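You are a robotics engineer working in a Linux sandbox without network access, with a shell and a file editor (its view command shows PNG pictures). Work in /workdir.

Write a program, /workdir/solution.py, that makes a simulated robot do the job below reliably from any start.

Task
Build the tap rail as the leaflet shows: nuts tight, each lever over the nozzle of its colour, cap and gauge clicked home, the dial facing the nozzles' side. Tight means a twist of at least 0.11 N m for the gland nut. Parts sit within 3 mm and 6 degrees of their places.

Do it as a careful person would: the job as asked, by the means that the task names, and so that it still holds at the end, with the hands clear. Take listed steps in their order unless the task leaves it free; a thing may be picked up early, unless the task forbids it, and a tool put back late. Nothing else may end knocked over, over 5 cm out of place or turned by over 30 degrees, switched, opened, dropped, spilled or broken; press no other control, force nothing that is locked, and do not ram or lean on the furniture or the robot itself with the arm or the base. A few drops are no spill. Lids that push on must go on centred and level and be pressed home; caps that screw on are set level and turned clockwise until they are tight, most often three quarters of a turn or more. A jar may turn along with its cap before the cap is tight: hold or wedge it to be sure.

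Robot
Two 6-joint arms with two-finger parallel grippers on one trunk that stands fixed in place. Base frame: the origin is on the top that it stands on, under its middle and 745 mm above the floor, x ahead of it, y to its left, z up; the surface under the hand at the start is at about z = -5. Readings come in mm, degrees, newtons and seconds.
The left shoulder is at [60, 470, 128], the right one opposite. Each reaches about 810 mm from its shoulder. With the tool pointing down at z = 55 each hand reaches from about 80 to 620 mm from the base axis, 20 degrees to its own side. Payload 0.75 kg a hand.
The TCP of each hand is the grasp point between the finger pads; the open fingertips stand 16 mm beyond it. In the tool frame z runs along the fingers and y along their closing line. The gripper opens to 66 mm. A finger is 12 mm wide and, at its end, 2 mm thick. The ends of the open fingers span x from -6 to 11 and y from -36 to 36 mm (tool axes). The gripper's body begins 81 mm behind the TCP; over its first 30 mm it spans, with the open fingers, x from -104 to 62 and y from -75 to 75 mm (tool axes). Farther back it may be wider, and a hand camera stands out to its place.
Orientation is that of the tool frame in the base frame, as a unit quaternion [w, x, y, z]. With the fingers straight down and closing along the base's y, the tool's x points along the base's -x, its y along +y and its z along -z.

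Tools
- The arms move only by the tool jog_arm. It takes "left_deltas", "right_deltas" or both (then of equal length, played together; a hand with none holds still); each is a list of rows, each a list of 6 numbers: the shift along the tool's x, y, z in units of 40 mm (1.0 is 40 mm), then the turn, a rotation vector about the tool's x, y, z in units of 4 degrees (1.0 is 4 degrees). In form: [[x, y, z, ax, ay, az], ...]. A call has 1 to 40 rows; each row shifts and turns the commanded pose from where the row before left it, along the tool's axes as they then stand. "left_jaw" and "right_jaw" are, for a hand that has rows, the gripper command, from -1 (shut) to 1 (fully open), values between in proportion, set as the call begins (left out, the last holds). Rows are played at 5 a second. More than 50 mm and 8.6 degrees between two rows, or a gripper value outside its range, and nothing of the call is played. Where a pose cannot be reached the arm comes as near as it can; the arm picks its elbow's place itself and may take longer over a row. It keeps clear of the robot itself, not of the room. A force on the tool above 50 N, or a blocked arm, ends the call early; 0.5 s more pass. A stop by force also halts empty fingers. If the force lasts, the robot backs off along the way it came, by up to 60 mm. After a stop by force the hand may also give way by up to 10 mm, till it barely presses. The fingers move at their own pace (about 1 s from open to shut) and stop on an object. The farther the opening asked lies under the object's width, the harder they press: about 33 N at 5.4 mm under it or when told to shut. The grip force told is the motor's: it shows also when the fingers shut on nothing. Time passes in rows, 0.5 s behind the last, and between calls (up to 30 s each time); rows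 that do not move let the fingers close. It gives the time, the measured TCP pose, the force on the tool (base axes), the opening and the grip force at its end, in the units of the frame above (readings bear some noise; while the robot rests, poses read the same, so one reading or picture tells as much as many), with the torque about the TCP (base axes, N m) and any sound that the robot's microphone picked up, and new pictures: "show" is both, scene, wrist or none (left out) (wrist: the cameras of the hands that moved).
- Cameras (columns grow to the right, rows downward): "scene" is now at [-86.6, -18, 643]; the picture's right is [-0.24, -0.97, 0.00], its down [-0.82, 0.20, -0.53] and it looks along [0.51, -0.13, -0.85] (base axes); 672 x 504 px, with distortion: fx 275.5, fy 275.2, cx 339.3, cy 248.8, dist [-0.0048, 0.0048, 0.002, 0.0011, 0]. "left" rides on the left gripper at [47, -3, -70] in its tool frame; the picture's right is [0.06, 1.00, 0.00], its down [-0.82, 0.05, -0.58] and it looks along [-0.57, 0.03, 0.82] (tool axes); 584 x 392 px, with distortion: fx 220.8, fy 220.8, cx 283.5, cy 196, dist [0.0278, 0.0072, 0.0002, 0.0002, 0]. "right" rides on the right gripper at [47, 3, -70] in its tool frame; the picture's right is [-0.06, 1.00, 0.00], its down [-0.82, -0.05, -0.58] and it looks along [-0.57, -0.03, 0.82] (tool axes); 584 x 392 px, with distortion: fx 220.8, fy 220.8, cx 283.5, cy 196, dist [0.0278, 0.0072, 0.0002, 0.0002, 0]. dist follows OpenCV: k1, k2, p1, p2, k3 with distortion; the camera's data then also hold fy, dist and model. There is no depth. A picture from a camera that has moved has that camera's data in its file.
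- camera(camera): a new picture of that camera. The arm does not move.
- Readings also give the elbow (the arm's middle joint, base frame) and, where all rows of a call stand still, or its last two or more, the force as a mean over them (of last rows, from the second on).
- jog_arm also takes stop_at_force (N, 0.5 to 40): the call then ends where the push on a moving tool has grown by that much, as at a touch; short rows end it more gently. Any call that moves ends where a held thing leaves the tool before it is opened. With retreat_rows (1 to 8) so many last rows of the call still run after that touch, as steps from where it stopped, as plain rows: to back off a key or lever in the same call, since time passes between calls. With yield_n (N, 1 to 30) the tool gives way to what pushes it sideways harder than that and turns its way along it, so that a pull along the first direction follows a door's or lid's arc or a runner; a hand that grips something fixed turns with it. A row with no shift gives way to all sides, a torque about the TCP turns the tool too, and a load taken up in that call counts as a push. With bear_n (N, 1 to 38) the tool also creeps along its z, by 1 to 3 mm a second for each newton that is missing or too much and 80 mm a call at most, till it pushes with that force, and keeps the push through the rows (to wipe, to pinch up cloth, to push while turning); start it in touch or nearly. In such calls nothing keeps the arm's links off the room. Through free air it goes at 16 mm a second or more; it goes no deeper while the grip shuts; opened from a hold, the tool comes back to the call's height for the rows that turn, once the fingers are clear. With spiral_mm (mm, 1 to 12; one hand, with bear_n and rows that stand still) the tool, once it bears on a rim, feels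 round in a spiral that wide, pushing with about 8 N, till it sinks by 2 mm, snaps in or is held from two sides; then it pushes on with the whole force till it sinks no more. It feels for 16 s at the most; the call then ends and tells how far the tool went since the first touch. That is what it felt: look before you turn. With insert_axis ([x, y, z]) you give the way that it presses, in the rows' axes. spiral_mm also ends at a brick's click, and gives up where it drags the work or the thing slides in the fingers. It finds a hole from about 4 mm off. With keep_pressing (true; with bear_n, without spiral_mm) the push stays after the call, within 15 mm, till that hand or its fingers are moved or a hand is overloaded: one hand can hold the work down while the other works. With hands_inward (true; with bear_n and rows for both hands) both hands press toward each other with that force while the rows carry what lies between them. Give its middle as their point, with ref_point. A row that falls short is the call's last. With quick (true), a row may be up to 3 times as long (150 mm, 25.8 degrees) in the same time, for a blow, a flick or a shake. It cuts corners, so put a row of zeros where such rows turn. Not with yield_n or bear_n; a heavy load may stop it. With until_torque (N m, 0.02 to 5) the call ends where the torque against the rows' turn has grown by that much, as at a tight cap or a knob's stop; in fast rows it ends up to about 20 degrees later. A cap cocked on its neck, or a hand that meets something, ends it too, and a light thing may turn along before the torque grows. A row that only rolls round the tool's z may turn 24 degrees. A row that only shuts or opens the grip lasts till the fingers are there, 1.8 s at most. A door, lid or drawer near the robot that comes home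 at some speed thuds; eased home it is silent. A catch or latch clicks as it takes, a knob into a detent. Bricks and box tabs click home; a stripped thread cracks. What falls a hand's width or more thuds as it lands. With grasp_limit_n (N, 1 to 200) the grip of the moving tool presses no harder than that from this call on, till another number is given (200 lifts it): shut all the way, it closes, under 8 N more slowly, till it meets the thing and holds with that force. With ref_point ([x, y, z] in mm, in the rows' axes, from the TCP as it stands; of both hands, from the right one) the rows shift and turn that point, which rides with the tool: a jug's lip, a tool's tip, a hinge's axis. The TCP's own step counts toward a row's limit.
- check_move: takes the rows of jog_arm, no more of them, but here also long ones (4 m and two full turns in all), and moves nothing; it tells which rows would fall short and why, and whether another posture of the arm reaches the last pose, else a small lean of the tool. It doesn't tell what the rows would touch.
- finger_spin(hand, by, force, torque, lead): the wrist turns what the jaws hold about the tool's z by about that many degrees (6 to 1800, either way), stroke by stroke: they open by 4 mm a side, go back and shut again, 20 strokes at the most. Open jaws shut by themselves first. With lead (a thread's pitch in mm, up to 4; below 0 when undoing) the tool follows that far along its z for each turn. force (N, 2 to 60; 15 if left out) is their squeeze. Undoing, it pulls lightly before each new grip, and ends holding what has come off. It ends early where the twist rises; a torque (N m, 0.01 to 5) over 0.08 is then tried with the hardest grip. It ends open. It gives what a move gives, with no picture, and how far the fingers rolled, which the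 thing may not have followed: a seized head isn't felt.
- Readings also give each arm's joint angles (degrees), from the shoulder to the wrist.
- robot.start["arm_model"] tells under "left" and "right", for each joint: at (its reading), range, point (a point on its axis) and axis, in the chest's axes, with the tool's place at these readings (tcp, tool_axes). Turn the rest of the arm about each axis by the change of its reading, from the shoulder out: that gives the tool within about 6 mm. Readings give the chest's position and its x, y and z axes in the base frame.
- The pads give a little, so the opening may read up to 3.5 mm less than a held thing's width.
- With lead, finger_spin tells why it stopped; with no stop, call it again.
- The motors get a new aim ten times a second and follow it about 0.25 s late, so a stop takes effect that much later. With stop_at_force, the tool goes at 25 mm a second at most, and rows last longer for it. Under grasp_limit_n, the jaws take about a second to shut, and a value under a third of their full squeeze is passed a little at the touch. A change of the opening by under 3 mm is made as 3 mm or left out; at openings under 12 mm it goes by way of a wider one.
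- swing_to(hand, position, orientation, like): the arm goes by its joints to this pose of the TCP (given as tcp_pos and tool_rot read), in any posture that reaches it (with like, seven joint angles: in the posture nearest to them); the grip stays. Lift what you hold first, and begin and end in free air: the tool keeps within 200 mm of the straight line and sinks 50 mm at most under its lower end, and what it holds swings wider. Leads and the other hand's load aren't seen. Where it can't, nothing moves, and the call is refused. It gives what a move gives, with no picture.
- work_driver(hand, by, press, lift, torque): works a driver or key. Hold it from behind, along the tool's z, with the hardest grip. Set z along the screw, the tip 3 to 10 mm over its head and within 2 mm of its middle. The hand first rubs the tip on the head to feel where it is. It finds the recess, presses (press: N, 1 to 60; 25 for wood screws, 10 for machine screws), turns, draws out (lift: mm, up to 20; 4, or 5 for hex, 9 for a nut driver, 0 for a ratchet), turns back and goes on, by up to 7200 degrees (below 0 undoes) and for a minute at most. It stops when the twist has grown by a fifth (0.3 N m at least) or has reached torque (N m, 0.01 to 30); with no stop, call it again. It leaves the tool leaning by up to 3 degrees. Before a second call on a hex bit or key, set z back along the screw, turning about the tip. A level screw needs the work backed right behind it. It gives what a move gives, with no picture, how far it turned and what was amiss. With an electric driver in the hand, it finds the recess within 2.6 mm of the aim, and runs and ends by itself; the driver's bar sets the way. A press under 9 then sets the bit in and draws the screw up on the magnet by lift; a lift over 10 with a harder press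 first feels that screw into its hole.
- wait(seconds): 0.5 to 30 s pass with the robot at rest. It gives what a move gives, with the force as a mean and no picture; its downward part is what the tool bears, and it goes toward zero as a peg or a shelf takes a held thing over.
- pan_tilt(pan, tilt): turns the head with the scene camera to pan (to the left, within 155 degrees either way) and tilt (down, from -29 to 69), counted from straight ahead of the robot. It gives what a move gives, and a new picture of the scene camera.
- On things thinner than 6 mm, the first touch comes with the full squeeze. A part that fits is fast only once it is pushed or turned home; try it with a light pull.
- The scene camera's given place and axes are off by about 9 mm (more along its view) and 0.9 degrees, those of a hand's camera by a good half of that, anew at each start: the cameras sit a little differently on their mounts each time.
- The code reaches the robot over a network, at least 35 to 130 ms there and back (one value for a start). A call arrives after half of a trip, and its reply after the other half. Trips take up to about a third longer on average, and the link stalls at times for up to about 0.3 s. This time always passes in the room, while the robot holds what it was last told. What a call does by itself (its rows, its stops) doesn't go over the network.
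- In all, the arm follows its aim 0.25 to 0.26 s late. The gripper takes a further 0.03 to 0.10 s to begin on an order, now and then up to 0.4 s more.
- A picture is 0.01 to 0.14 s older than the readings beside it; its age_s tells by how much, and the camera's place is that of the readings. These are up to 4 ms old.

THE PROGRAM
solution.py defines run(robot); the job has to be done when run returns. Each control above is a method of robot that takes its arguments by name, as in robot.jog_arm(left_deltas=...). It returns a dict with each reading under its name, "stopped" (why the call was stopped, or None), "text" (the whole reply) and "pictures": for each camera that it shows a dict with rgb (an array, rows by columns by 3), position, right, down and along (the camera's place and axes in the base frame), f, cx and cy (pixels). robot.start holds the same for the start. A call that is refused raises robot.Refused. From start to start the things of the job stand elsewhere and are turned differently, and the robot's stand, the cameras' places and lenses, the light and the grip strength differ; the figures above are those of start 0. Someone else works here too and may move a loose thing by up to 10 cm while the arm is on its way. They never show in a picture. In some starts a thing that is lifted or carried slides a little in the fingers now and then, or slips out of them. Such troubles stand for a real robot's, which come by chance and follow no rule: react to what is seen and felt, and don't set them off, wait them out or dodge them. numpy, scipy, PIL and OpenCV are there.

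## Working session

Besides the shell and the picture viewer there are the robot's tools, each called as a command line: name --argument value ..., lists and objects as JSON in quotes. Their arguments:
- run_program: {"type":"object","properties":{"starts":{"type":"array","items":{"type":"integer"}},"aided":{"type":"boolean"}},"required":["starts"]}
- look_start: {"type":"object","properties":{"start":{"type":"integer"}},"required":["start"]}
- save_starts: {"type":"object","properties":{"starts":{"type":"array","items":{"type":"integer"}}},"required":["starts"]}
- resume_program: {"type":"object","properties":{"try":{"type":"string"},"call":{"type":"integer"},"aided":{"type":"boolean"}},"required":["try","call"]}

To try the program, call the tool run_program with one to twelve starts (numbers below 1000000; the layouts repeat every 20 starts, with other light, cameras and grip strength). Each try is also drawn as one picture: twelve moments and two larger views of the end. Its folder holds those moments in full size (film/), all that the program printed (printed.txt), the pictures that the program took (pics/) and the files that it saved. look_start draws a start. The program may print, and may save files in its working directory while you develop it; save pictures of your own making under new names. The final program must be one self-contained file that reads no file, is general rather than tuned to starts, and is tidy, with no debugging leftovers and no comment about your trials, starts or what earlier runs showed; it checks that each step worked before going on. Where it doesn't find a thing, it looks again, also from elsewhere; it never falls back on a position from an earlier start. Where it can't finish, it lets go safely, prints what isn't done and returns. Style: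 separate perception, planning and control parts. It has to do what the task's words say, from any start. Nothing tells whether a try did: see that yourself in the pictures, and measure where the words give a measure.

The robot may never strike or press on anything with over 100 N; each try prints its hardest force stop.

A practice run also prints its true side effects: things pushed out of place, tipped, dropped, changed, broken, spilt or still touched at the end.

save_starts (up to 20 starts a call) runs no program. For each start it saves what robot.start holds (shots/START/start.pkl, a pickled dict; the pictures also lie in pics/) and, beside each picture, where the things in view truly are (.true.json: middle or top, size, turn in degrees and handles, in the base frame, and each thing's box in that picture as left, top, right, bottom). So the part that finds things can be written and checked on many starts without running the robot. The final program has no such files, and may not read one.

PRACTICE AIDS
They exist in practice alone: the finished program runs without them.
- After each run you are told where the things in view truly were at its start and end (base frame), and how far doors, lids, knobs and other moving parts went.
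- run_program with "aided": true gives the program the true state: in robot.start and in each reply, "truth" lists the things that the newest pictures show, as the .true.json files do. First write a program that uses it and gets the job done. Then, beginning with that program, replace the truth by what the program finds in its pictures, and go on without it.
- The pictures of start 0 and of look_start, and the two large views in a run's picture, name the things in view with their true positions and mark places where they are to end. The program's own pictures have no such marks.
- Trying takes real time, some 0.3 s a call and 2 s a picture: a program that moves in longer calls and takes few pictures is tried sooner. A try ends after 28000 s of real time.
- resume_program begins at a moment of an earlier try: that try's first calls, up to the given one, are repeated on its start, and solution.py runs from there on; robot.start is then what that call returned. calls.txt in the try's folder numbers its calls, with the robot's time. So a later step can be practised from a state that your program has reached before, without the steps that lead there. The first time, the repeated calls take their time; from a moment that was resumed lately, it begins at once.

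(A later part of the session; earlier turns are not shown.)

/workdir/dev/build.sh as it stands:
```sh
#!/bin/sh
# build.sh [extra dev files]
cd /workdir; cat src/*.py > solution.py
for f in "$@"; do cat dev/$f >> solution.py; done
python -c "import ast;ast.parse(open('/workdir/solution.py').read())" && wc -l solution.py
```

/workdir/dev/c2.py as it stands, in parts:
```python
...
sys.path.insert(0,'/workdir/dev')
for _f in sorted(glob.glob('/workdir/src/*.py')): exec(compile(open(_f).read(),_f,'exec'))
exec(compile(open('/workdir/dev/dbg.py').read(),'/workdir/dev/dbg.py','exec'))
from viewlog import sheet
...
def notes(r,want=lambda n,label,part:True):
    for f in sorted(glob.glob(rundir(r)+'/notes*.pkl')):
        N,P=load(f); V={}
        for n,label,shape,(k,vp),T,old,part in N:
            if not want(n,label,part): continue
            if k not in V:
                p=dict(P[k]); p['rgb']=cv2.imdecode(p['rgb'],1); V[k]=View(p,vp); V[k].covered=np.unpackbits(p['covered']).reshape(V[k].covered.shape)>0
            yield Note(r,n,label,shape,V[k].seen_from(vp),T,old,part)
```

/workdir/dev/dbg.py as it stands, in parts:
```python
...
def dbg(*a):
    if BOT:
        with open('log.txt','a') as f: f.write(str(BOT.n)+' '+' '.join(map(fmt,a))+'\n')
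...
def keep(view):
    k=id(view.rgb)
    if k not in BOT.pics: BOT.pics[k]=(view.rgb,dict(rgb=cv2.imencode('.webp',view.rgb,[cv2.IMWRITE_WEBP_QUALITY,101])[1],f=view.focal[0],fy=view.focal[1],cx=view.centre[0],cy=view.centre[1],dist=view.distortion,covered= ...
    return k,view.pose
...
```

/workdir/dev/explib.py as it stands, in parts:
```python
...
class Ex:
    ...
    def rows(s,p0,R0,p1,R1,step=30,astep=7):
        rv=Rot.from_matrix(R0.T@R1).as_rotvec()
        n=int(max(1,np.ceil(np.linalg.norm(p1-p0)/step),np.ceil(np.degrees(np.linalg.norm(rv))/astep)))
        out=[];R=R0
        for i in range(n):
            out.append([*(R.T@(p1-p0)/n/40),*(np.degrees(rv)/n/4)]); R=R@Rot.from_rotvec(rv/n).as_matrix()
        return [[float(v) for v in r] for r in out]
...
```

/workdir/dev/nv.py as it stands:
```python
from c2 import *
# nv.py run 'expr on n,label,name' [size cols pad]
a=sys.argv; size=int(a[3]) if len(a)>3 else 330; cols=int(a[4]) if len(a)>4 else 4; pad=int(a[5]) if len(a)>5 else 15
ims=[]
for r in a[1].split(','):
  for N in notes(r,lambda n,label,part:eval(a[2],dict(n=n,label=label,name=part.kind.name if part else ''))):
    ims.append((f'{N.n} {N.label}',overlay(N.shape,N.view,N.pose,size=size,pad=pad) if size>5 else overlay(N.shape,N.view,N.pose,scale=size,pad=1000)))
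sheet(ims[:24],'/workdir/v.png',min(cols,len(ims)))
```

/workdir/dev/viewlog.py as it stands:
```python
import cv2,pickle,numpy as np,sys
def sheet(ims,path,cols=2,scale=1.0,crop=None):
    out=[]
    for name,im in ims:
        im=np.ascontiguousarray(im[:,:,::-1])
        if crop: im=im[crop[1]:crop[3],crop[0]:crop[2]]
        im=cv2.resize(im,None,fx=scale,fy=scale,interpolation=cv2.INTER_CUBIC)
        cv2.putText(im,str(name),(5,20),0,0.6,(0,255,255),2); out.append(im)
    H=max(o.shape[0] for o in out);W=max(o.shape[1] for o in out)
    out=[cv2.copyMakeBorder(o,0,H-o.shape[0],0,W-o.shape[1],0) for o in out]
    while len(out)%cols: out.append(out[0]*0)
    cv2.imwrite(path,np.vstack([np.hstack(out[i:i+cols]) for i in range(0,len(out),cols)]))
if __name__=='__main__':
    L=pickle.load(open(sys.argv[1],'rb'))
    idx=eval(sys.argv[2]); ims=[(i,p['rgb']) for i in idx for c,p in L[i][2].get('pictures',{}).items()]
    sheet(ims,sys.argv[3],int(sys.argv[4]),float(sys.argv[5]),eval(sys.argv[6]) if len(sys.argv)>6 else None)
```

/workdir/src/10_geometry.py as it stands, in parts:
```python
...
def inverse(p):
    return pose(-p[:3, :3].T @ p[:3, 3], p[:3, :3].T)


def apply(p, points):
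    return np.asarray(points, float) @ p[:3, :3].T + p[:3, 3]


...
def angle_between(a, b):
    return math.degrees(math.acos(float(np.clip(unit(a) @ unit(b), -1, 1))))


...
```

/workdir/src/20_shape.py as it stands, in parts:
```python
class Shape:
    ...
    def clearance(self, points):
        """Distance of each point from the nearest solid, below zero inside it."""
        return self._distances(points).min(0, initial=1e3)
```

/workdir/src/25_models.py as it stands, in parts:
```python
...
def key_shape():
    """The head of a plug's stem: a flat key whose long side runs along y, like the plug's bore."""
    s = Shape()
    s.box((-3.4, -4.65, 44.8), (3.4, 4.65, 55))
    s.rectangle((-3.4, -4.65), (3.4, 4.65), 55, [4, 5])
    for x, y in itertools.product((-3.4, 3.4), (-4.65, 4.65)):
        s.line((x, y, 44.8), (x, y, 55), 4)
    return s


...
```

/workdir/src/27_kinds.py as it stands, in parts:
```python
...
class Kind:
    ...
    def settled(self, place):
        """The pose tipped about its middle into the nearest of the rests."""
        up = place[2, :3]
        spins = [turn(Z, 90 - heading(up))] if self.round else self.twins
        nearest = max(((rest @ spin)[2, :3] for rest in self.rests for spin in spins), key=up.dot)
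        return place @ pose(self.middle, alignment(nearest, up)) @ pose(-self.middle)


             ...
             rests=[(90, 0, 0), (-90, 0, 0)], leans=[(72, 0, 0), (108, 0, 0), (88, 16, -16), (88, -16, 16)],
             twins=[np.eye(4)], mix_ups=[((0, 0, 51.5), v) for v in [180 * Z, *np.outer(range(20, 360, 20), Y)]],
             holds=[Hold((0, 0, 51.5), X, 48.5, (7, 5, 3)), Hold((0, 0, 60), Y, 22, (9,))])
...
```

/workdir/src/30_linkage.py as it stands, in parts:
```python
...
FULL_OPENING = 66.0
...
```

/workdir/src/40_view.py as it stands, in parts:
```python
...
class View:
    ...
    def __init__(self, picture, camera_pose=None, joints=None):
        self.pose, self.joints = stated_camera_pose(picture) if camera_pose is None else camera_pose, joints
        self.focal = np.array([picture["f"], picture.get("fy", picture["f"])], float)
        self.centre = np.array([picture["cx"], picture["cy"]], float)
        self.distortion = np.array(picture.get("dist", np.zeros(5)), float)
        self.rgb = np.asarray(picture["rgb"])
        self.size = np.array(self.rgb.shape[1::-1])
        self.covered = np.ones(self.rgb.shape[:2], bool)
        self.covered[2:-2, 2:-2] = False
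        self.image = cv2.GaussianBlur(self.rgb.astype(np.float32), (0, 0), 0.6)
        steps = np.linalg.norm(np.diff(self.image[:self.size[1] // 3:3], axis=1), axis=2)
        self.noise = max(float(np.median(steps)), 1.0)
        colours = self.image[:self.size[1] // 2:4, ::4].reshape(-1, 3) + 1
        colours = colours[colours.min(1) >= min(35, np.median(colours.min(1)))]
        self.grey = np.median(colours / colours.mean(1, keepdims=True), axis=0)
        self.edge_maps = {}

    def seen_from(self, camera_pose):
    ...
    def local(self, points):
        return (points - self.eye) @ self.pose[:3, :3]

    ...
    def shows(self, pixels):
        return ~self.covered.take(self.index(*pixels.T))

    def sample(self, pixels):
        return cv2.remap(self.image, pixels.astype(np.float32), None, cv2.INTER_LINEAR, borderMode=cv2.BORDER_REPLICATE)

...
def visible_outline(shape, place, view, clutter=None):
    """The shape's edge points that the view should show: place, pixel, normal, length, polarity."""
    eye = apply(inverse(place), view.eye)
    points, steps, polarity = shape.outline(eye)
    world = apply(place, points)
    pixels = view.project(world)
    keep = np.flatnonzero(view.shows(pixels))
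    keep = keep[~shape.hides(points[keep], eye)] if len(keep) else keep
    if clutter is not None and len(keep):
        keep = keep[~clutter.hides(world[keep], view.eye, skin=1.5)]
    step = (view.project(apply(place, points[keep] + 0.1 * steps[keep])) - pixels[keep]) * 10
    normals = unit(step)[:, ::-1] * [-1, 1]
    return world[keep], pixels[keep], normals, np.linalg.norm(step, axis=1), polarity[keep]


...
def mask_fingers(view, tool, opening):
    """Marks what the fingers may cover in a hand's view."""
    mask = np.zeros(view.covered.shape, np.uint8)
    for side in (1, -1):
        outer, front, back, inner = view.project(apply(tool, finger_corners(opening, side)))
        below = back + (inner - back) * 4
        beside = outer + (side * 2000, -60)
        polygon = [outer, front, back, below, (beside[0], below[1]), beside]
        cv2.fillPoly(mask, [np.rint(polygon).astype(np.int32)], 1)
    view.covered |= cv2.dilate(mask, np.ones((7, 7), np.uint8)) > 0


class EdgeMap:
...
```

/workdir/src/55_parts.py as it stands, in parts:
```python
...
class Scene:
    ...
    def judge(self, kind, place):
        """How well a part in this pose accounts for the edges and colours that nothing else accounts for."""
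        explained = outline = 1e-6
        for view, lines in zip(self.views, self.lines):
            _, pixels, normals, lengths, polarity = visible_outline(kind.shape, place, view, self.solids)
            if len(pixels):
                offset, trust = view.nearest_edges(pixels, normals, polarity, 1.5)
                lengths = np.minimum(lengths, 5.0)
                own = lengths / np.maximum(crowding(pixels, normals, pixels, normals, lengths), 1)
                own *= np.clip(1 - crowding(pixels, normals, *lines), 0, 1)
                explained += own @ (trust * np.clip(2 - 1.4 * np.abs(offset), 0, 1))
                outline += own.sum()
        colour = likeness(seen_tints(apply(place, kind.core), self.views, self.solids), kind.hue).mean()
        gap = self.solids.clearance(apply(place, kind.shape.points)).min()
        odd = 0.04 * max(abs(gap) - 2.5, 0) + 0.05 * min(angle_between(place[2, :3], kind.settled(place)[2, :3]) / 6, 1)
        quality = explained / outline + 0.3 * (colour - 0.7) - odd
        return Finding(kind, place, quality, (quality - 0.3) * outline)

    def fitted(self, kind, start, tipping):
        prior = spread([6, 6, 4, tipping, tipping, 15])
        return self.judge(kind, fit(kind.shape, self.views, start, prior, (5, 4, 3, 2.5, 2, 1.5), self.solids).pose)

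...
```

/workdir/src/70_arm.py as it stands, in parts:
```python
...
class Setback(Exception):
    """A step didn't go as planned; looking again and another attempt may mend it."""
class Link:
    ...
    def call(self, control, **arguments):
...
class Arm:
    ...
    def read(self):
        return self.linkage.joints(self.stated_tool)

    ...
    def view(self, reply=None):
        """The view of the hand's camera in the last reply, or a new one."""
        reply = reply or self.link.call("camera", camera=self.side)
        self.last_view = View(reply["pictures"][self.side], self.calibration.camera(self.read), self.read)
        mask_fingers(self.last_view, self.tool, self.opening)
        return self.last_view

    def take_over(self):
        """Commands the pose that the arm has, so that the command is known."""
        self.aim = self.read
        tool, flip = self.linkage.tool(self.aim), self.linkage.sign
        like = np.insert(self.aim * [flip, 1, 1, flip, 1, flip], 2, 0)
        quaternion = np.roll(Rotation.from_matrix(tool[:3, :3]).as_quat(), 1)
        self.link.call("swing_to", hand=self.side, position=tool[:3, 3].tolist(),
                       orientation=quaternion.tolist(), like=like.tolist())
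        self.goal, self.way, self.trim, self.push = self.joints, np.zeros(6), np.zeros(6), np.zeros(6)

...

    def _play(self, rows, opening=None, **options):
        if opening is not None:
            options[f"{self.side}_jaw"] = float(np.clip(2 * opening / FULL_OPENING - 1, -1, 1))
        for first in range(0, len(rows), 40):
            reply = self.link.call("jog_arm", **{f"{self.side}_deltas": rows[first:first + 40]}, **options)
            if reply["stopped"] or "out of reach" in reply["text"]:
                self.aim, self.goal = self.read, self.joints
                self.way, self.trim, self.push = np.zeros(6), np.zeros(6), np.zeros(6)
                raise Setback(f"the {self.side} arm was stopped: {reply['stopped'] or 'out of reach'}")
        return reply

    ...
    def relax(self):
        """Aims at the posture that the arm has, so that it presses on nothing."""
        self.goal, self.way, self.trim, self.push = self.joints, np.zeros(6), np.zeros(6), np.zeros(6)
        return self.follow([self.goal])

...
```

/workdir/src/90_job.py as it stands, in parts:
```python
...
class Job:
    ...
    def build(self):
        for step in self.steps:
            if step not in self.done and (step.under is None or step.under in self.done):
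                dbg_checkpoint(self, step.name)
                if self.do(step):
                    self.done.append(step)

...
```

View /workdir/v.png

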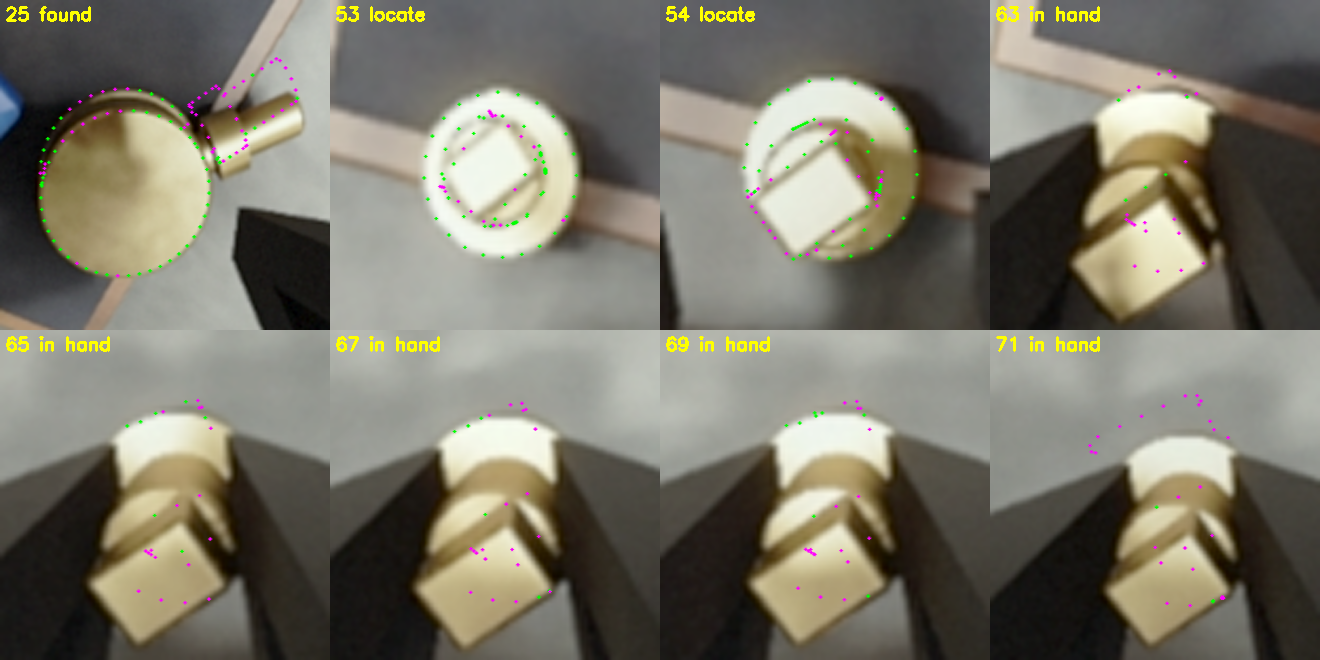

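```bash
cd /workdir && cat > dev/ed.py <<'E'
import glob
def rep(old,new,count=1):
    hits=[f for f in sorted(glob.glob('/workdir/src/*.py'))+['/workdir/dev/dbg.py'] if old in open(f).read()]
    assert len(hits)==1,(hits,old)
    s=open(hits[0]).read(); assert count==0 or s.count(old)==count,(s.count(old),old)
    open(hits[0],'w').write(s.replace(old,new))
def redef(head,new):
    """replace a whole def/class that starts with head (with its indentation)"""
    hits=[f for f in sorted(glob.glob('/workdir/src/*.py')) if '\n'+head in open(f).read()]
    assert len(hits)==1,(hits,head)
    L=open(hits[0]).read().split('\n'); ii=[i for i,l in enumerate(L) if l.startswith(head)]; assert len(ii)==1,(ii,head)
    i=ii[0]; ind=len(head)-len(head.lstrip()); j=i+1; last=i
    while j<len(L) and (not L[j].strip() or len(L[j])-len(L[j].lstrip())>ind):
        if L[j].strip(): last=j
        j+=1
    if new.strip(): L[i:last+1]=new.strip('\n').split('\n')
    else: L[i:j]=[] if j<len(L) else ['']
    open(hits[0],'w').write('\n'.join(L).rstrip('\n')+'\n')
E
cd dev; python - <<'E'
from ed import *
rep('''        self.edge_maps = {}
''','''        self.edge_maps, self.closing_line, self.half_gap = {}, np.zeros(4), 0.0
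''')
rep('''    def sample(self, pixels):''','''    def between_fingers(self, points):
        return np.abs(self.local(points) @ self.closing_line[:3] + self.closing_line[3]) < self.half_gap

    def sample(self, pixels):''')
rep("keep = np.flatnonzero(view.shows(pixels))","keep = np.flatnonzero(view.shows(pixels) | view.between_fingers(world) & (np.abs(2 * pixels / view.size - 1) < 0.98).all(1))")
rep('''    view.covered |= cv2.dilate(mask, np.ones((7, 7), np.uint8)) > 0
''','''    view.covered |= cv2.dilate(mask, np.ones((7, 7), np.uint8)) > 0
    view.closing_line, view.half_gap = (inverse(tool) @ view.pose)[1], opening / 2 + 0.5
''')
rep("55, [4, 5])\n    for x, y in","55, [7, 9])\n    for x, y in")
rep("gap = self.solids.clearance(apply(place, kind.shape.points)).min()\n        odd = 0.04 * max(abs(gap) - 2.5, 0) + 0.05 * min(angle_between(place[2, :3], kind.settled(place)[2, :3]) / 6, 1)\n        quality = explained / outline + 0.3 * (colour - 0.7) - odd\n",
"quality = explained / outline + 0.3 * (colour - 0.7)\n        if len(self.solids.boxes):\n            gap = self.solids.clearance(apply(place, kind.shape.points)).min()\n            lean = angle_between(place[2, :3], kind.settled(place)[2, :3])\n            quality -= 0.04 * max(abs(gap) - 2.5, 0) + 0.05 * min(lean / 6, 1)\n")
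rep("np.outer(range(20, 360, 20), Y)","np.outer(range(10, 360, 20), Y)")
E
cat > res.sh <<'E'
#!/bin/sh
# res.sh rundir call [stop]
cd /workdir; echo "RESUME='/workdir/runs/$1/ck$2.pkl'; STOP='$3'" > dev/_res.py; sh dev/build.sh dbg.py _res.py
E
sh res.sh 022_start0 51 "nut 2"
```

```text
2364 solution.py
```

resume_program --try "022_start0" --call 51 --aided true

```text
start 0: the program ran to its end; ended at 497 s after 174 calls; force stops 0; side effects: tp nut0 is still touched; picture: runs/023_start0/film.png
truly, at the start (base frame, mm): tap rail middle [255.0, -63.0, 22.0], turned 158.0 degrees; taper plug middle [369.0, 226.0, 32.0], turned 14.0 degrees; red tap lever middle [239.0, -352.0, 12.0], turned 134.0 degrees; taper plug middle [187.0, 124.0, 32.0], turned -41.0 degrees; yellow tap lever middle [336.0, -438.0, 11.0], turned 45.0 degrees; taper plug middle [358.0, 332.0, 22.0], turned -125.0 degrees; blue tap lever middle [303.0, -324.0, 12.0], turned -6.0 degrees; gland nut middle [357.0, 129.0, 12.0], turned 130.0 degrees; gland nut middle [246.0, 317.0, 12.0], turned -12.0 degrees; gland nut middle [265.0, 168.0, 12.0], turned -83.0 degrees; blanking cap middle [198.0, 294.0, 15.0], turned 74.0 degrees; pressure gauge middle [282.0, -255.0, 16.0], turned 65.0 degrees; tap rail parts board middle [260.0, 221.0, 8.0], turned -89.0 degrees; tap rail leaflet middle [528.0, -64.0, 127.0], turned -87.0 degrees; tap rail parts board middle [274.0, -347.0, 7.0], turned -75.0 degrees
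truly, at the end (base frame, mm): tap rail middle [255.0, -63.0, 22.0], turned 158.0 degrees; taper plug middle [255.0, -63.0, 51.0], turned -22.0 degrees; red tap lever middle [239.0, -352.0, 12.0], turned 134.0 degrees; taper plug middle [316.0, -88.0, 51.0], turned -22.0 degrees; yellow tap lever middle [336.0, -438.0, 11.0], turned 45.0 degrees; taper plug middle [194.0, -39.0, 51.0], turned 162.0 degrees; blue tap lever middle [303.0, -324.0, 12.0], turned -6.0 degrees; gland nut middle [317.0, -88.0, 48.0], turned 109.0 degrees; gland nut middle [246.0, 317.0, 12.0], turned -12.0 degrees; gland nut middle [265.0, 168.0, 12.0], turned -83.0 degrees; blanking cap middle [198.0, 294.0, 15.0], turned 74.0 degrees; pressure gauge middle [282.0, -255.0, 16.0], turned 65.0 degrees; tap rail leaflet middle [528.0, -64.0, 127.0], turned -87.0 degrees; tap rail parts board middle [274.0, -347.0, 7.0], turned -75.0 degrees; tap rail parts board middle [260.0, 221.0, 8.0], turned -89.0 degrees
```

```bash
cd /workdir && head -c 9000 runs/023_start0/log.txt; cat runs/023_start0/printed.txt
```

```text
51 ===== taper plug 1 real 0 cpu 0 sim 174.6
51 MOVE taper plug [187.2 122.5 20.7] right hold (0 0 36) tilts 15 15 open 28 to [318.4 -87.4 21.7] seat cost 1.19 cpu 1
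53 locate taper plug q 0.72 84 [0.9 -0.4 0.1 0.1 -0.4 -1.3] yaw139 tilt0 T[-0.9 1.9 0.3] yaw-41 tilt0
54 locate taper plug q 0.62 77 [-0.2 -0.1 -1.1 -0.5 0.2 0.5] yaw139 tilt1 T[-0.8 1.8 1.4] yaw-41 tilt0
59 reached err [0.7 0.9 -0.5 0.2 -0.6 0.2] F [-1.0 -3.9 1.0] T 0.04 w 27.90 roll 145
60 gripped err [0.4 0.7 -0.4 -0.0 -0.5 0.2] F [-3.1 -11.8 -0.2] T -0.02 w 11.00 roll 145
61 in hand taper plug q 0.74 101 [-1.2 -0.4 4.5 0.3 2.0 -0.5] yaw140 tilt1 T[-1.9 1.1 6.4] yaw-41 tilt0
62 in hand taper plug q 0.77 101 [-0.5 -0.2 1.7 -0.1 0.2 0.6] yaw158 tilt0 T[-2.0 1.4 7.7] yaw-22 tilt1
63 in hand taper plug q 0.79 105 [0.0 0.1 0.1 -0.1 0.1 0.2] yaw158 tilt0 T[-1.6 1.4 6.8] yaw-21 tilt1
68    low 25.50 [0.1 0.5 26.7] Fz 2.30
69    low 22.00 [0.3 0.8 23.1] Fz 2.10
70    low 18.50 [-0.4 0.5 18.4] Fz 2.90
71    low 15.00 [-0.1 0.9 14.9] Fz 1.80
72    low 11.50 [-0.1 0.5 12.4] Fz 1.30
73    low 8.00 [-0.4 0.3 9.2] Fz 1.50
74    low 4.50 [0.1 0.8 6.7] Fz 1.80
75    low 1.00 [0.4 0.6 1.6] Fz 2.10
76    low -2.50 [-0.0 -0.5 -2.1] Fz 2.10
79 locate taper plug q 0.58 38 [-0.1 0.2 -0.3 0.1 -0.8 -0.5] yaw158 tilt1 T[-2.0 0.5 2.1] yaw-22 tilt0
79 sits taper plug [0.1 -0.2 -0.3 -0.4 0.7 -0.5]
79 ===== taper plug 2 real 35 cpu 2 sim 214.8
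79 MOVE taper plug [369.6 225.5 20.1] left hold (0 0 36) tilts 5 5 open 28 to [257.0 -63.4 21.7] seat cost 0.22 cpu 2
81 locate taper plug q 0.79 105 [-0.1 0.1 -0.1 0.2 0.0 -0.6] yaw16 tilt0 T[-0.5 0.5 1.2] yaw14 tilt0
82 locate taper plug q 0.75 123 [-0.0 -0.1 0.2 -0.0 0.0 -3.5] yaw13 tilt0 T[-0.5 0.7 1.0] yaw14 tilt0
85 reached err [0.1 -0.0 0.8 -0.2 0.0 0.1] F [0.8 -0.4 2.1] T 0.01 w 27.90 roll -151
86 gripped err [-0.4 -0.7 0.9 -0.4 0.2 -0.4] F [0.8 -0.3 1.6] T 0.01 w 11.00 roll -150
87 in hand taper plug q 0.57 82 [-0.2 -0.2 1.6 0.5 1.0 -1.6] yaw15 tilt1 T[-0.0 -0.7 2.0] yaw14 tilt0
88 in hand taper plug q 0.71 120 [-0.1 -0.2 0.0 0.2 -0.2 0.6] yaw-22 tilt0 T[-1.6 -0.9 4.2] yaw-22 tilt1
89 in hand taper plug q 0.74 131 [0.0 0.1 0.1 -0.1 0.1 0.2] yaw-22 tilt0 T[-2.3 -0.0 4.0] yaw-22 tilt1
92    low 25.50 [-0.0 1.1 22.1] Fz 1.80
93    low 22.00 [0.5 0.5 20.5] Fz 2.40
94    low 18.50 [0.5 1.3 14.9] Fz 1.80
95    low 15.00 [0.1 1.6 12.4] Fz -0.10
96    low 11.50 [0.6 0.5 10.6] Fz 2.40
97    low 8.00 [1.0 0.2 7.5] Fz 1.50
98    low 4.50 [0.6 0.3 4.8] Fz 2.50
99    low 1.00 [0.4 0.7 0.8] Fz 2.50
102 locate taper plug q 0.80 71 [-0.1 0.2 -0.3 -0.5 -0.6 0.9] yaw160 tilt1 T[-1.5 0.1 2.2] yaw-22 tilt0
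102 sits taper plug [0.2 -0.2 -0.3 0.3 0.7 1.1]
102 ===== taper plug 3 real 65 cpu 3 sim 250.3
102 MOVE taper plug [358.1 332.0 10.2] left hold (0 0 36) tilts 0 0 open 28 to [195.5 -39.3 21.7] seat cost 0.14 cpu 3
103 locate taper plug q 0.86 129 [0.3 0.0 0.3 -0.2 0.1 2.4] yaw57 tilt0 T[-0.4 -0.1 0.7] yaw-125 tilt0
104 locate taper plug q 0.91 186 [0.0 0.2 -0.4 0.4 0.2 -1.2] yaw56 tilt0 T[-0.5 -0.1 1.0] yaw-125 tilt0
108 reached err [0.1 -0.0 1.5 -0.2 0.5 0.0] F [0.5 -0.7 2.9] T 0.03 w 27.90 roll -72
109 gripped err [-0.6 -0.0 0.7 -0.0 0.4 0.1] F [0.3 0.0 3.3] T 0.06 w 11.00 roll -73
110 in hand taper plug q 0.79 156 [-0.4 -0.3 1.0 0.7 0.5 0.1] yaw56 tilt0 T[-1.2 -1.0 0.8] yaw-125 tilt0
111 in hand taper plug q 0.70 121 [0.1 -0.1 -0.0 -0.2 -0.0 4.1] yaw-26 tilt0 T[-2.1 1.3 5.0] yaw158 tilt1
111 base s 0.59 1140 [-0.3 0.0 -0.9 0.2 -0.1 0.0]
112 in hand taper plug q 0.69 117 [-0.2 0.0 0.6 0.0 0.1 0.1] yaw-22 tilt0 T[-2.7 1.4 4.9] yaw162 tilt0
112 base s 0.54 1209 [0.4 0.1 -0.7 0.1 -0.3 -0.0]
118    low 25.50 [-0.2 0.4 23.2] Fz 2.30
119    low 22.00 [0.1 -0.7 21.9] Fz 2.40
120    low 18.50 [0.0 -0.1 17.9] Fz 1.00
121    low 15.00 [0.2 -0.5 14.7] Fz 2.20
122    low 11.50 [0.2 -0.0 10.7] Fz 1.90
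123    low 8.00 [0.2 0.2 7.5] Fz 2.40
124    low 4.50 [0.4 0.2 5.0] Fz 2.50
125    low 1.00 [0.4 -0.2 2.1] Fz 2.30
126    low -2.50 [0.9 -0.4 -0.1] Fz 2.20
129 base s 0.64 1672 [-0.5 -0.2 -1.0 -0.0 -0.2 0.0]
129 locate taper plug q 0.75 69 [0.6 -0.3 -0.3 0.8 -0.2 1.5] yaw160 tilt1 T[-1.5 1.1 2.2] yaw162 tilt0
129 sits taper plug [-0.6 0.1 -0.3 -0.8 -0.1 1.6]
129 ===== gland nut 1, tight real 99 cpu 4 sim 287.4
129 MOVE gland nut [357.9 128.2 10.0] left hold (0 0 7) tilts 15 15 open 52 to [317.9 -87.8 41.7] seat cost 1.11 cpu 4
130 locate gland nut q 0.81 175 [-0.3 -0.3 0.3 0.1 0.0 1.5] yaw6 tilt0 T[-0.5 1.2 1.7] yaw130 tilt0
131 locate gland nut q 0.74 170 [-0.2 0.2 0.6 -0.1 0.3 -1.8] yaw4 tilt0 T[-0.3 1.0 1.2] yaw130 tilt0
138 reached err [0.8 0.9 -0.6 -0.3 0.2 0.4] F [-2.1 2.7 0.3] T 0.04 w 51.70 roll 3
139 gripped err [-0.3 0.9 -1.1 -0.2 0.5 0.1] F [-4.6 4.9 1.4] T -0.02 w 35.20 roll 3
140 in hand gland nut q 0.67 158 [-0.1 0.0 0.6 -0.1 0.4 0.9] yaw4 tilt1 T[-1.9 0.4 0.4] yaw130 tilt1
141 in hand gland nut q 0.69 169 [0.1 0.1 -0.1 0.0 0.4 0.7] yaw-7 tilt0 T[-1.8 -0.2 2.2] yaw120 tilt0
141 base s 0.62 743 [0.7 0.3 -0.4 0.1 -0.2 0.2]
142 in hand gland nut q 0.68 163 [0.0 -0.0 -0.1 0.0 -0.1 0.3] yaw-7 tilt0 T[-2.1 0.6 1.5] yaw120 tilt1
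142 base s 0.63 705 [-0.1 0.0 -0.1 0.2 -0.2 0.1]
149    low 26.80 [0.2 0.7 23.7] Fz 1.10
150    low 23.30 [0.2 0.9 20.6] Fz 2.40
151    low 19.80 [0.1 0.3 17.9] Fz 2.40
152    low 16.30 [0.3 0.4 12.1] Fz 1.40
153    low 12.80 [0.6 -0.5 11.6] Fz 1.40
154    low 9.30 [-0.0 0.8 6.7] Fz 1.90
155    low 5.80 [0.2 0.1 4.4] Fz 1.60
156    low 2.30 [0.2 -0.1 1.1] Fz 3.10
159 base s 0.70 694 [-0.1 0.2 -0.1 0.1 -0.1 -0.2]
159 locate gland nut q 0.74 123 [-0.8 -0.4 2.1 -1.4 0.3 1.2] yaw160 tilt1 T[-1.6 -0.7 1.2] yaw121 tilt0
159 sits gland nut [0.6 0.6 2.1 1.4 0.2 1.2]
165 stroke err [-0.6 -0.4 -3.7 -0.1 0.0 0.5] F [-1.4 -1.0 -0.5] T 0.01 w 33.20 roll 160
174 stroke err [-0.5 0.1 -3.5 -0.0 0.1 0.8] F [0.3 -0.3 0.3] T 0.03 w 33.00 roll 159
182 stroke err [-0.8 -1.0 1.1 -0.0 -0.0 0.3] F [2.6 3.9 -6.4] T 0.01 w 34.30 roll 160
190   ! jog_arm stopped in row 30 (right hand): the torque grew by the amount asked; the commanded pose is now the measured one
190 gland nut 1, tight: the right arm was stopped: stopped in row 30 (right hand): the torque grew by the amount asked; the commanded pose is now the measured one
190 SETBACK _play < follow < stroke < screw_down < <lambda> < do
197   ! jog_arm stopped in row 2 (right hand): the torque grew by the amount asked; the commanded pose is now the measured one
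197 gland nut 1, tight: the right arm was stopped: stopped in row 2 (right hand): the torque grew by the amount asked; the commanded pose is now the measured one
197 SETBACK _play < follow < stroke < screw_down < <lambda> < do
204   ! jog_arm stopped in row 3 (right hand): the torque grew by the amount asked; the commanded pose is now the measured one
204 gland nut 1, tight: the right arm was stopped: stopped in row 3 (right hand): the torque grew by the amount asked; the commanded pose is now the measured one
204 SETBACK _play < follow < stroke < screw_down < <lambda> < do
211   ! jog_arm stopped in row 3 (right hand): the torque grew by the amount asked; the commanded pose is now the measured one
211 gland nut 1, tight: the right arm was stopped: stopped in row 3 (right hand): the torque grew by the amount asked; the commanded pose is now the measured one
211 SETBACK _play < follow < stroke < screw_down < <lambda> < do
218   ! jog_arm stopped in row 3 (right hand): the torque grew by the amount asked; the commanded pose is now the measured one
218 gland nut 1, tight: the right arm was stopped: stopped in row 3 (right hand): the torque grew by the amount asked; the commanded pose is now the measured one
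218 SETBACK _play < follow < stroke < screw_down < <lambda> < do
225   ! jog_arm stopped in row 3 (right hand): the torque grew by the amount asked; the commanded pose is now the measured one
225 gland nut 1, tight: the right arm was stopped: stopped in row 3 (right hand): the torque grew by the amount asked; the commanded pose is now the measured one
225 SETBACK _play < follow < stroke < screw_down < <lambda> < do
225 ===== gland nut 2, tight real 319 cpu 7 sim 497.3
```

```bash
cd /workdir/dev; python nv.py 23_0 'label!="base" and n in (61,63,79,87,89,102,112,129,131,140,142,159)'; cp ../v.png ../v2.png; python nv.py 23_0 'label=="base" and n in (112,142)' 1.2 2
```

```text
Traceback (most recent call last):
  File "/workdir/dev/nv.py", line 3, in <module>
    a=sys.argv; size=int(a[3]) if len(a)>3 else 330; cols=int(a[4]) if len(a)>4 else 4; pad=int(a[5]) if len(a)>5 else 15
                     ~~~^^^^^^
ValueError: invalid literal for int() with base 10: '1.2'
```

View /workdir/v2.png

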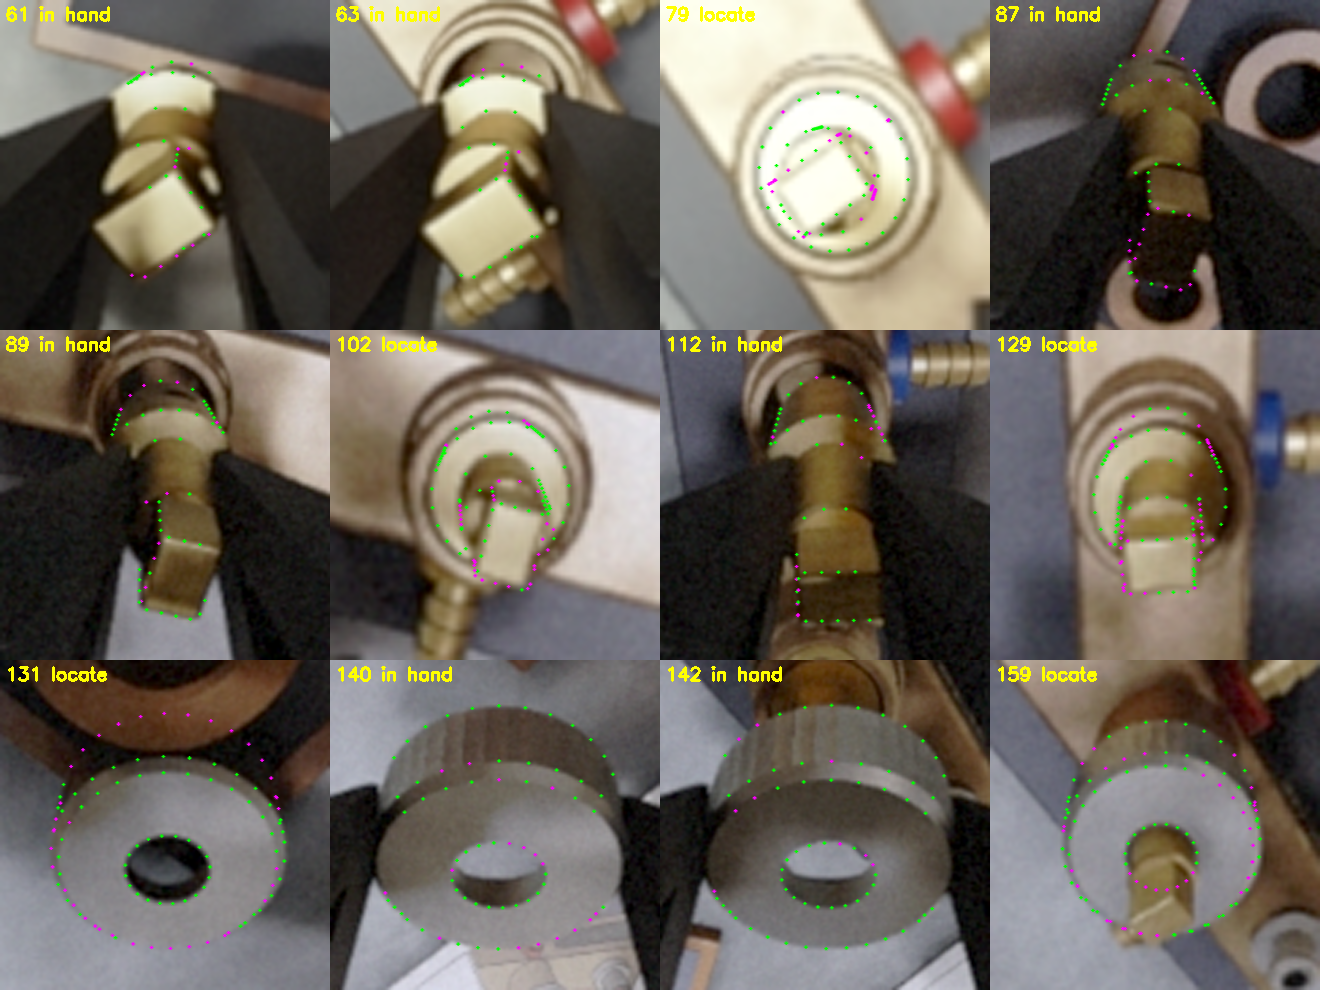

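View /workdir/v.png

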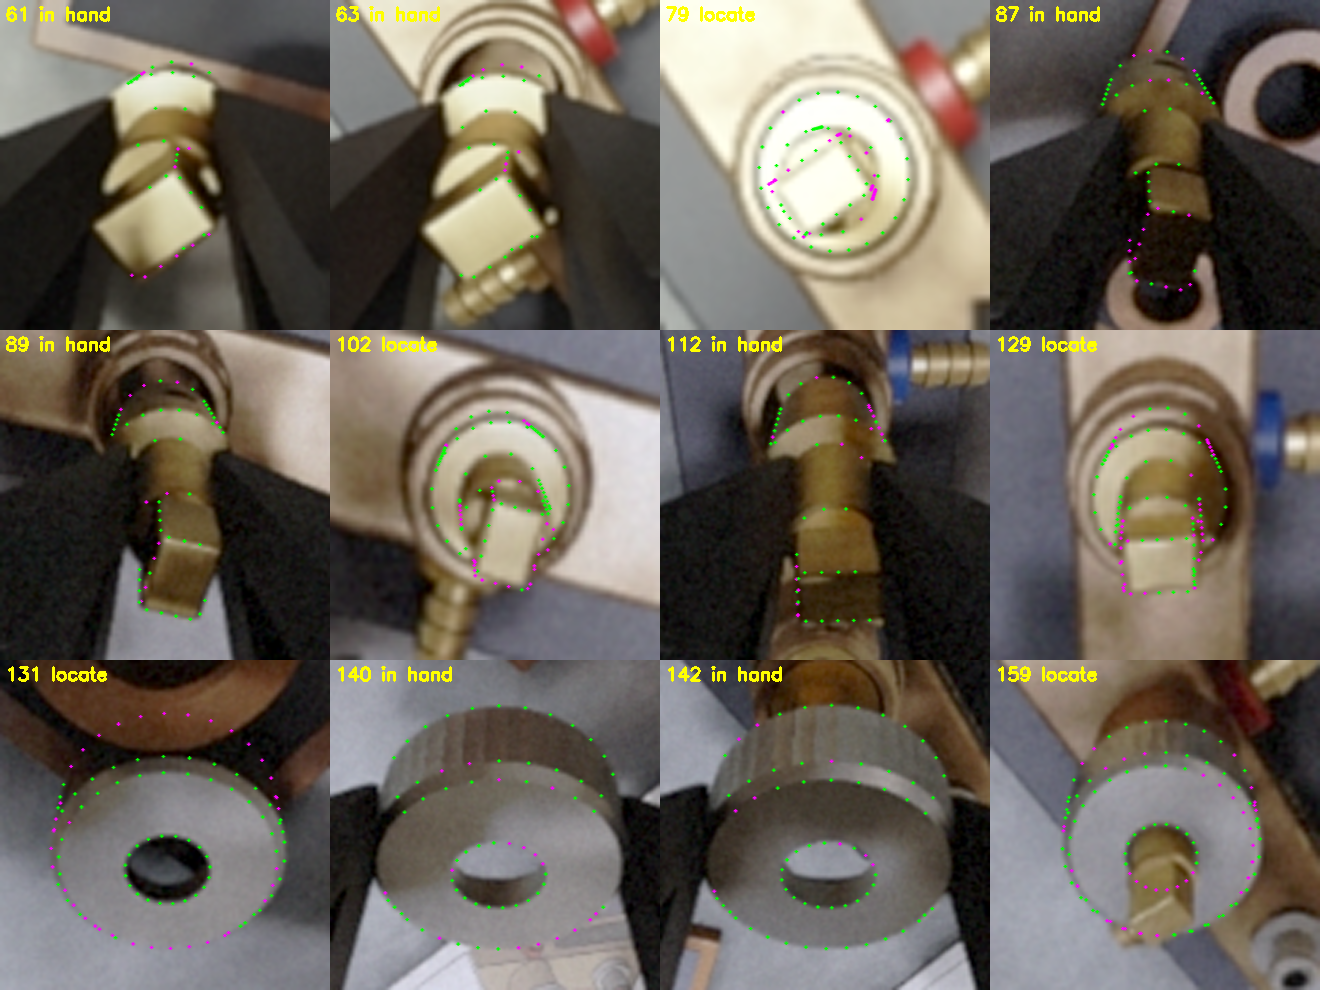

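```bash
cd /workdir/dev; python - <<'E'
from ed import *
redef('    def _play(','''
    def _forget_command(self):
        self.goal, self.way, self.trim, self.push = self.joints, np.zeros(6), np.zeros(6), np.zeros(6)

    def _play(self, rows, opening=None, **options):
        if opening is not None:
            options[f"{self.side}_jaw"] = float(np.clip(2 * opening / FULL_OPENING - 1, -1, 1))
        for first in range(0, len(rows), 40):
            reply = self.link.call("jog_arm", **{f"{self.side}_deltas": rows[first:first + 40]}, **options)
            if reply["stopped"] or "out of reach" in reply["text"]:
                self.aim = self.read
                self._forget_command()
                if "torque grew" in str(reply["stopped"]):
                    break
                raise Setback(f"the {self.side} arm was stopped: {reply['stopped'] or 'out of reach'}")
        return reply
''')
rep('''like=like.tolist())
        self.goal, self.way, self.trim, self.push = self.joints, np.zeros(6), np.zeros(6), np.zeros(6)''','''like=like.tolist())
        self._forget_command()''')
rep('''nothing."""
        self.goal, self.way, self.trim, self.push = self.joints, np.zeros(6), np.zeros(6), np.zeros(6)''','''nothing."""
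        self._forget_command()''')
rep("covered=np.packbits(view.covered))","covered=np.packbits(view.covered),cl=view.closing_line,hg=view.half_gap)")
s=open('c2.py').read().replace("V[k].covered.shape)>0","V[k].covered.shape)>0; V[k].closing_line=p.get('cl',np.zeros(4)); V[k].half_gap=p.get('hg',0)"); open('c2.py','w').write(s)
s=open('nv.py').read().replace("size=int(a[3])","size=eval(a[3])"); open('nv.py','w').write(s)
E
sh res.sh 023_start0 129 ""
```

```text
2369 solution.py
```

resume_program --try "023_start0" --call 129 --aided true

```text
start 0: the program ran to its end; ended at 2690 s after 785 calls; force stops 0; side effects: none; picture: runs/024_start0/film.png
truly, at the start (base frame, mm): tap rail middle [255.0, -63.0, 22.0], turned 158.0 degrees; taper plug middle [369.0, 226.0, 32.0], turned 14.0 degrees; red tap lever middle [239.0, -352.0, 12.0], turned 134.0 degrees; taper plug middle [187.0, 124.0, 32.0], turned -41.0 degrees; yellow tap lever middle [336.0, -438.0, 11.0], turned 45.0 degrees; taper plug middle [358.0, 332.0, 22.0], turned -125.0 degrees; blue tap lever middle [303.0, -324.0, 12.0], turned -6.0 degrees; gland nut middle [357.0, 129.0, 12.0], turned 130.0 degrees; gland nut middle [246.0, 317.0, 12.0], turned -12.0 degrees; gland nut middle [265.0, 168.0, 12.0], turned -83.0 degrees; blanking cap middle [198.0, 294.0, 15.0], turned 74.0 degrees; pressure gauge middle [282.0, -255.0, 16.0], turned 65.0 degrees; tap rail parts board middle [260.0, 221.0, 8.0], turned -89.0 degrees; tap rail leaflet middle [528.0, -64.0, 127.0], turned -87.0 degrees; tap rail parts board middle [274.0, -347.0, 7.0], turned -75.0 degrees
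truly, at the end (base frame, mm): tap rail middle [255.0, -61.0, 22.0], turned 158.0 degrees; taper plug middle [255.0, -61.0, 51.0], turned -14.0 degrees; red tap lever middle [324.0, -70.0, 73.0], turned 154.0 degrees; taper plug middle [316.0, -86.0, 51.0], turned -26.0 degrees; yellow tap lever middle [259.0, -43.0, 73.0], turned 166.0 degrees; taper plug middle [194.0, -36.0, 51.0], turned 174.0 degrees; blue tap lever middle [196.0, -18.0, 73.0], turned 174.0 degrees; gland nut middle [316.0, -86.0, 48.0], turned 120.0 degrees; gland nut middle [255.0, -61.0, 48.0], turned -47.0 degrees; gland nut middle [194.0, -36.0, 48.0], turned -116.0 degrees; blanking cap middle [366.0, -106.0, 38.0], turned 72.0 degrees; pressure gauge middle [144.0, -15.0, 63.0], turned 70.0 degrees; tap rail parts board middle [274.0, -347.0, 7.0], turned -75.0 degrees; tap rail parts board middle [260.0, 221.0, 8.0], turned -89.0 degrees
Not done: pressure gauge, clicked home
```

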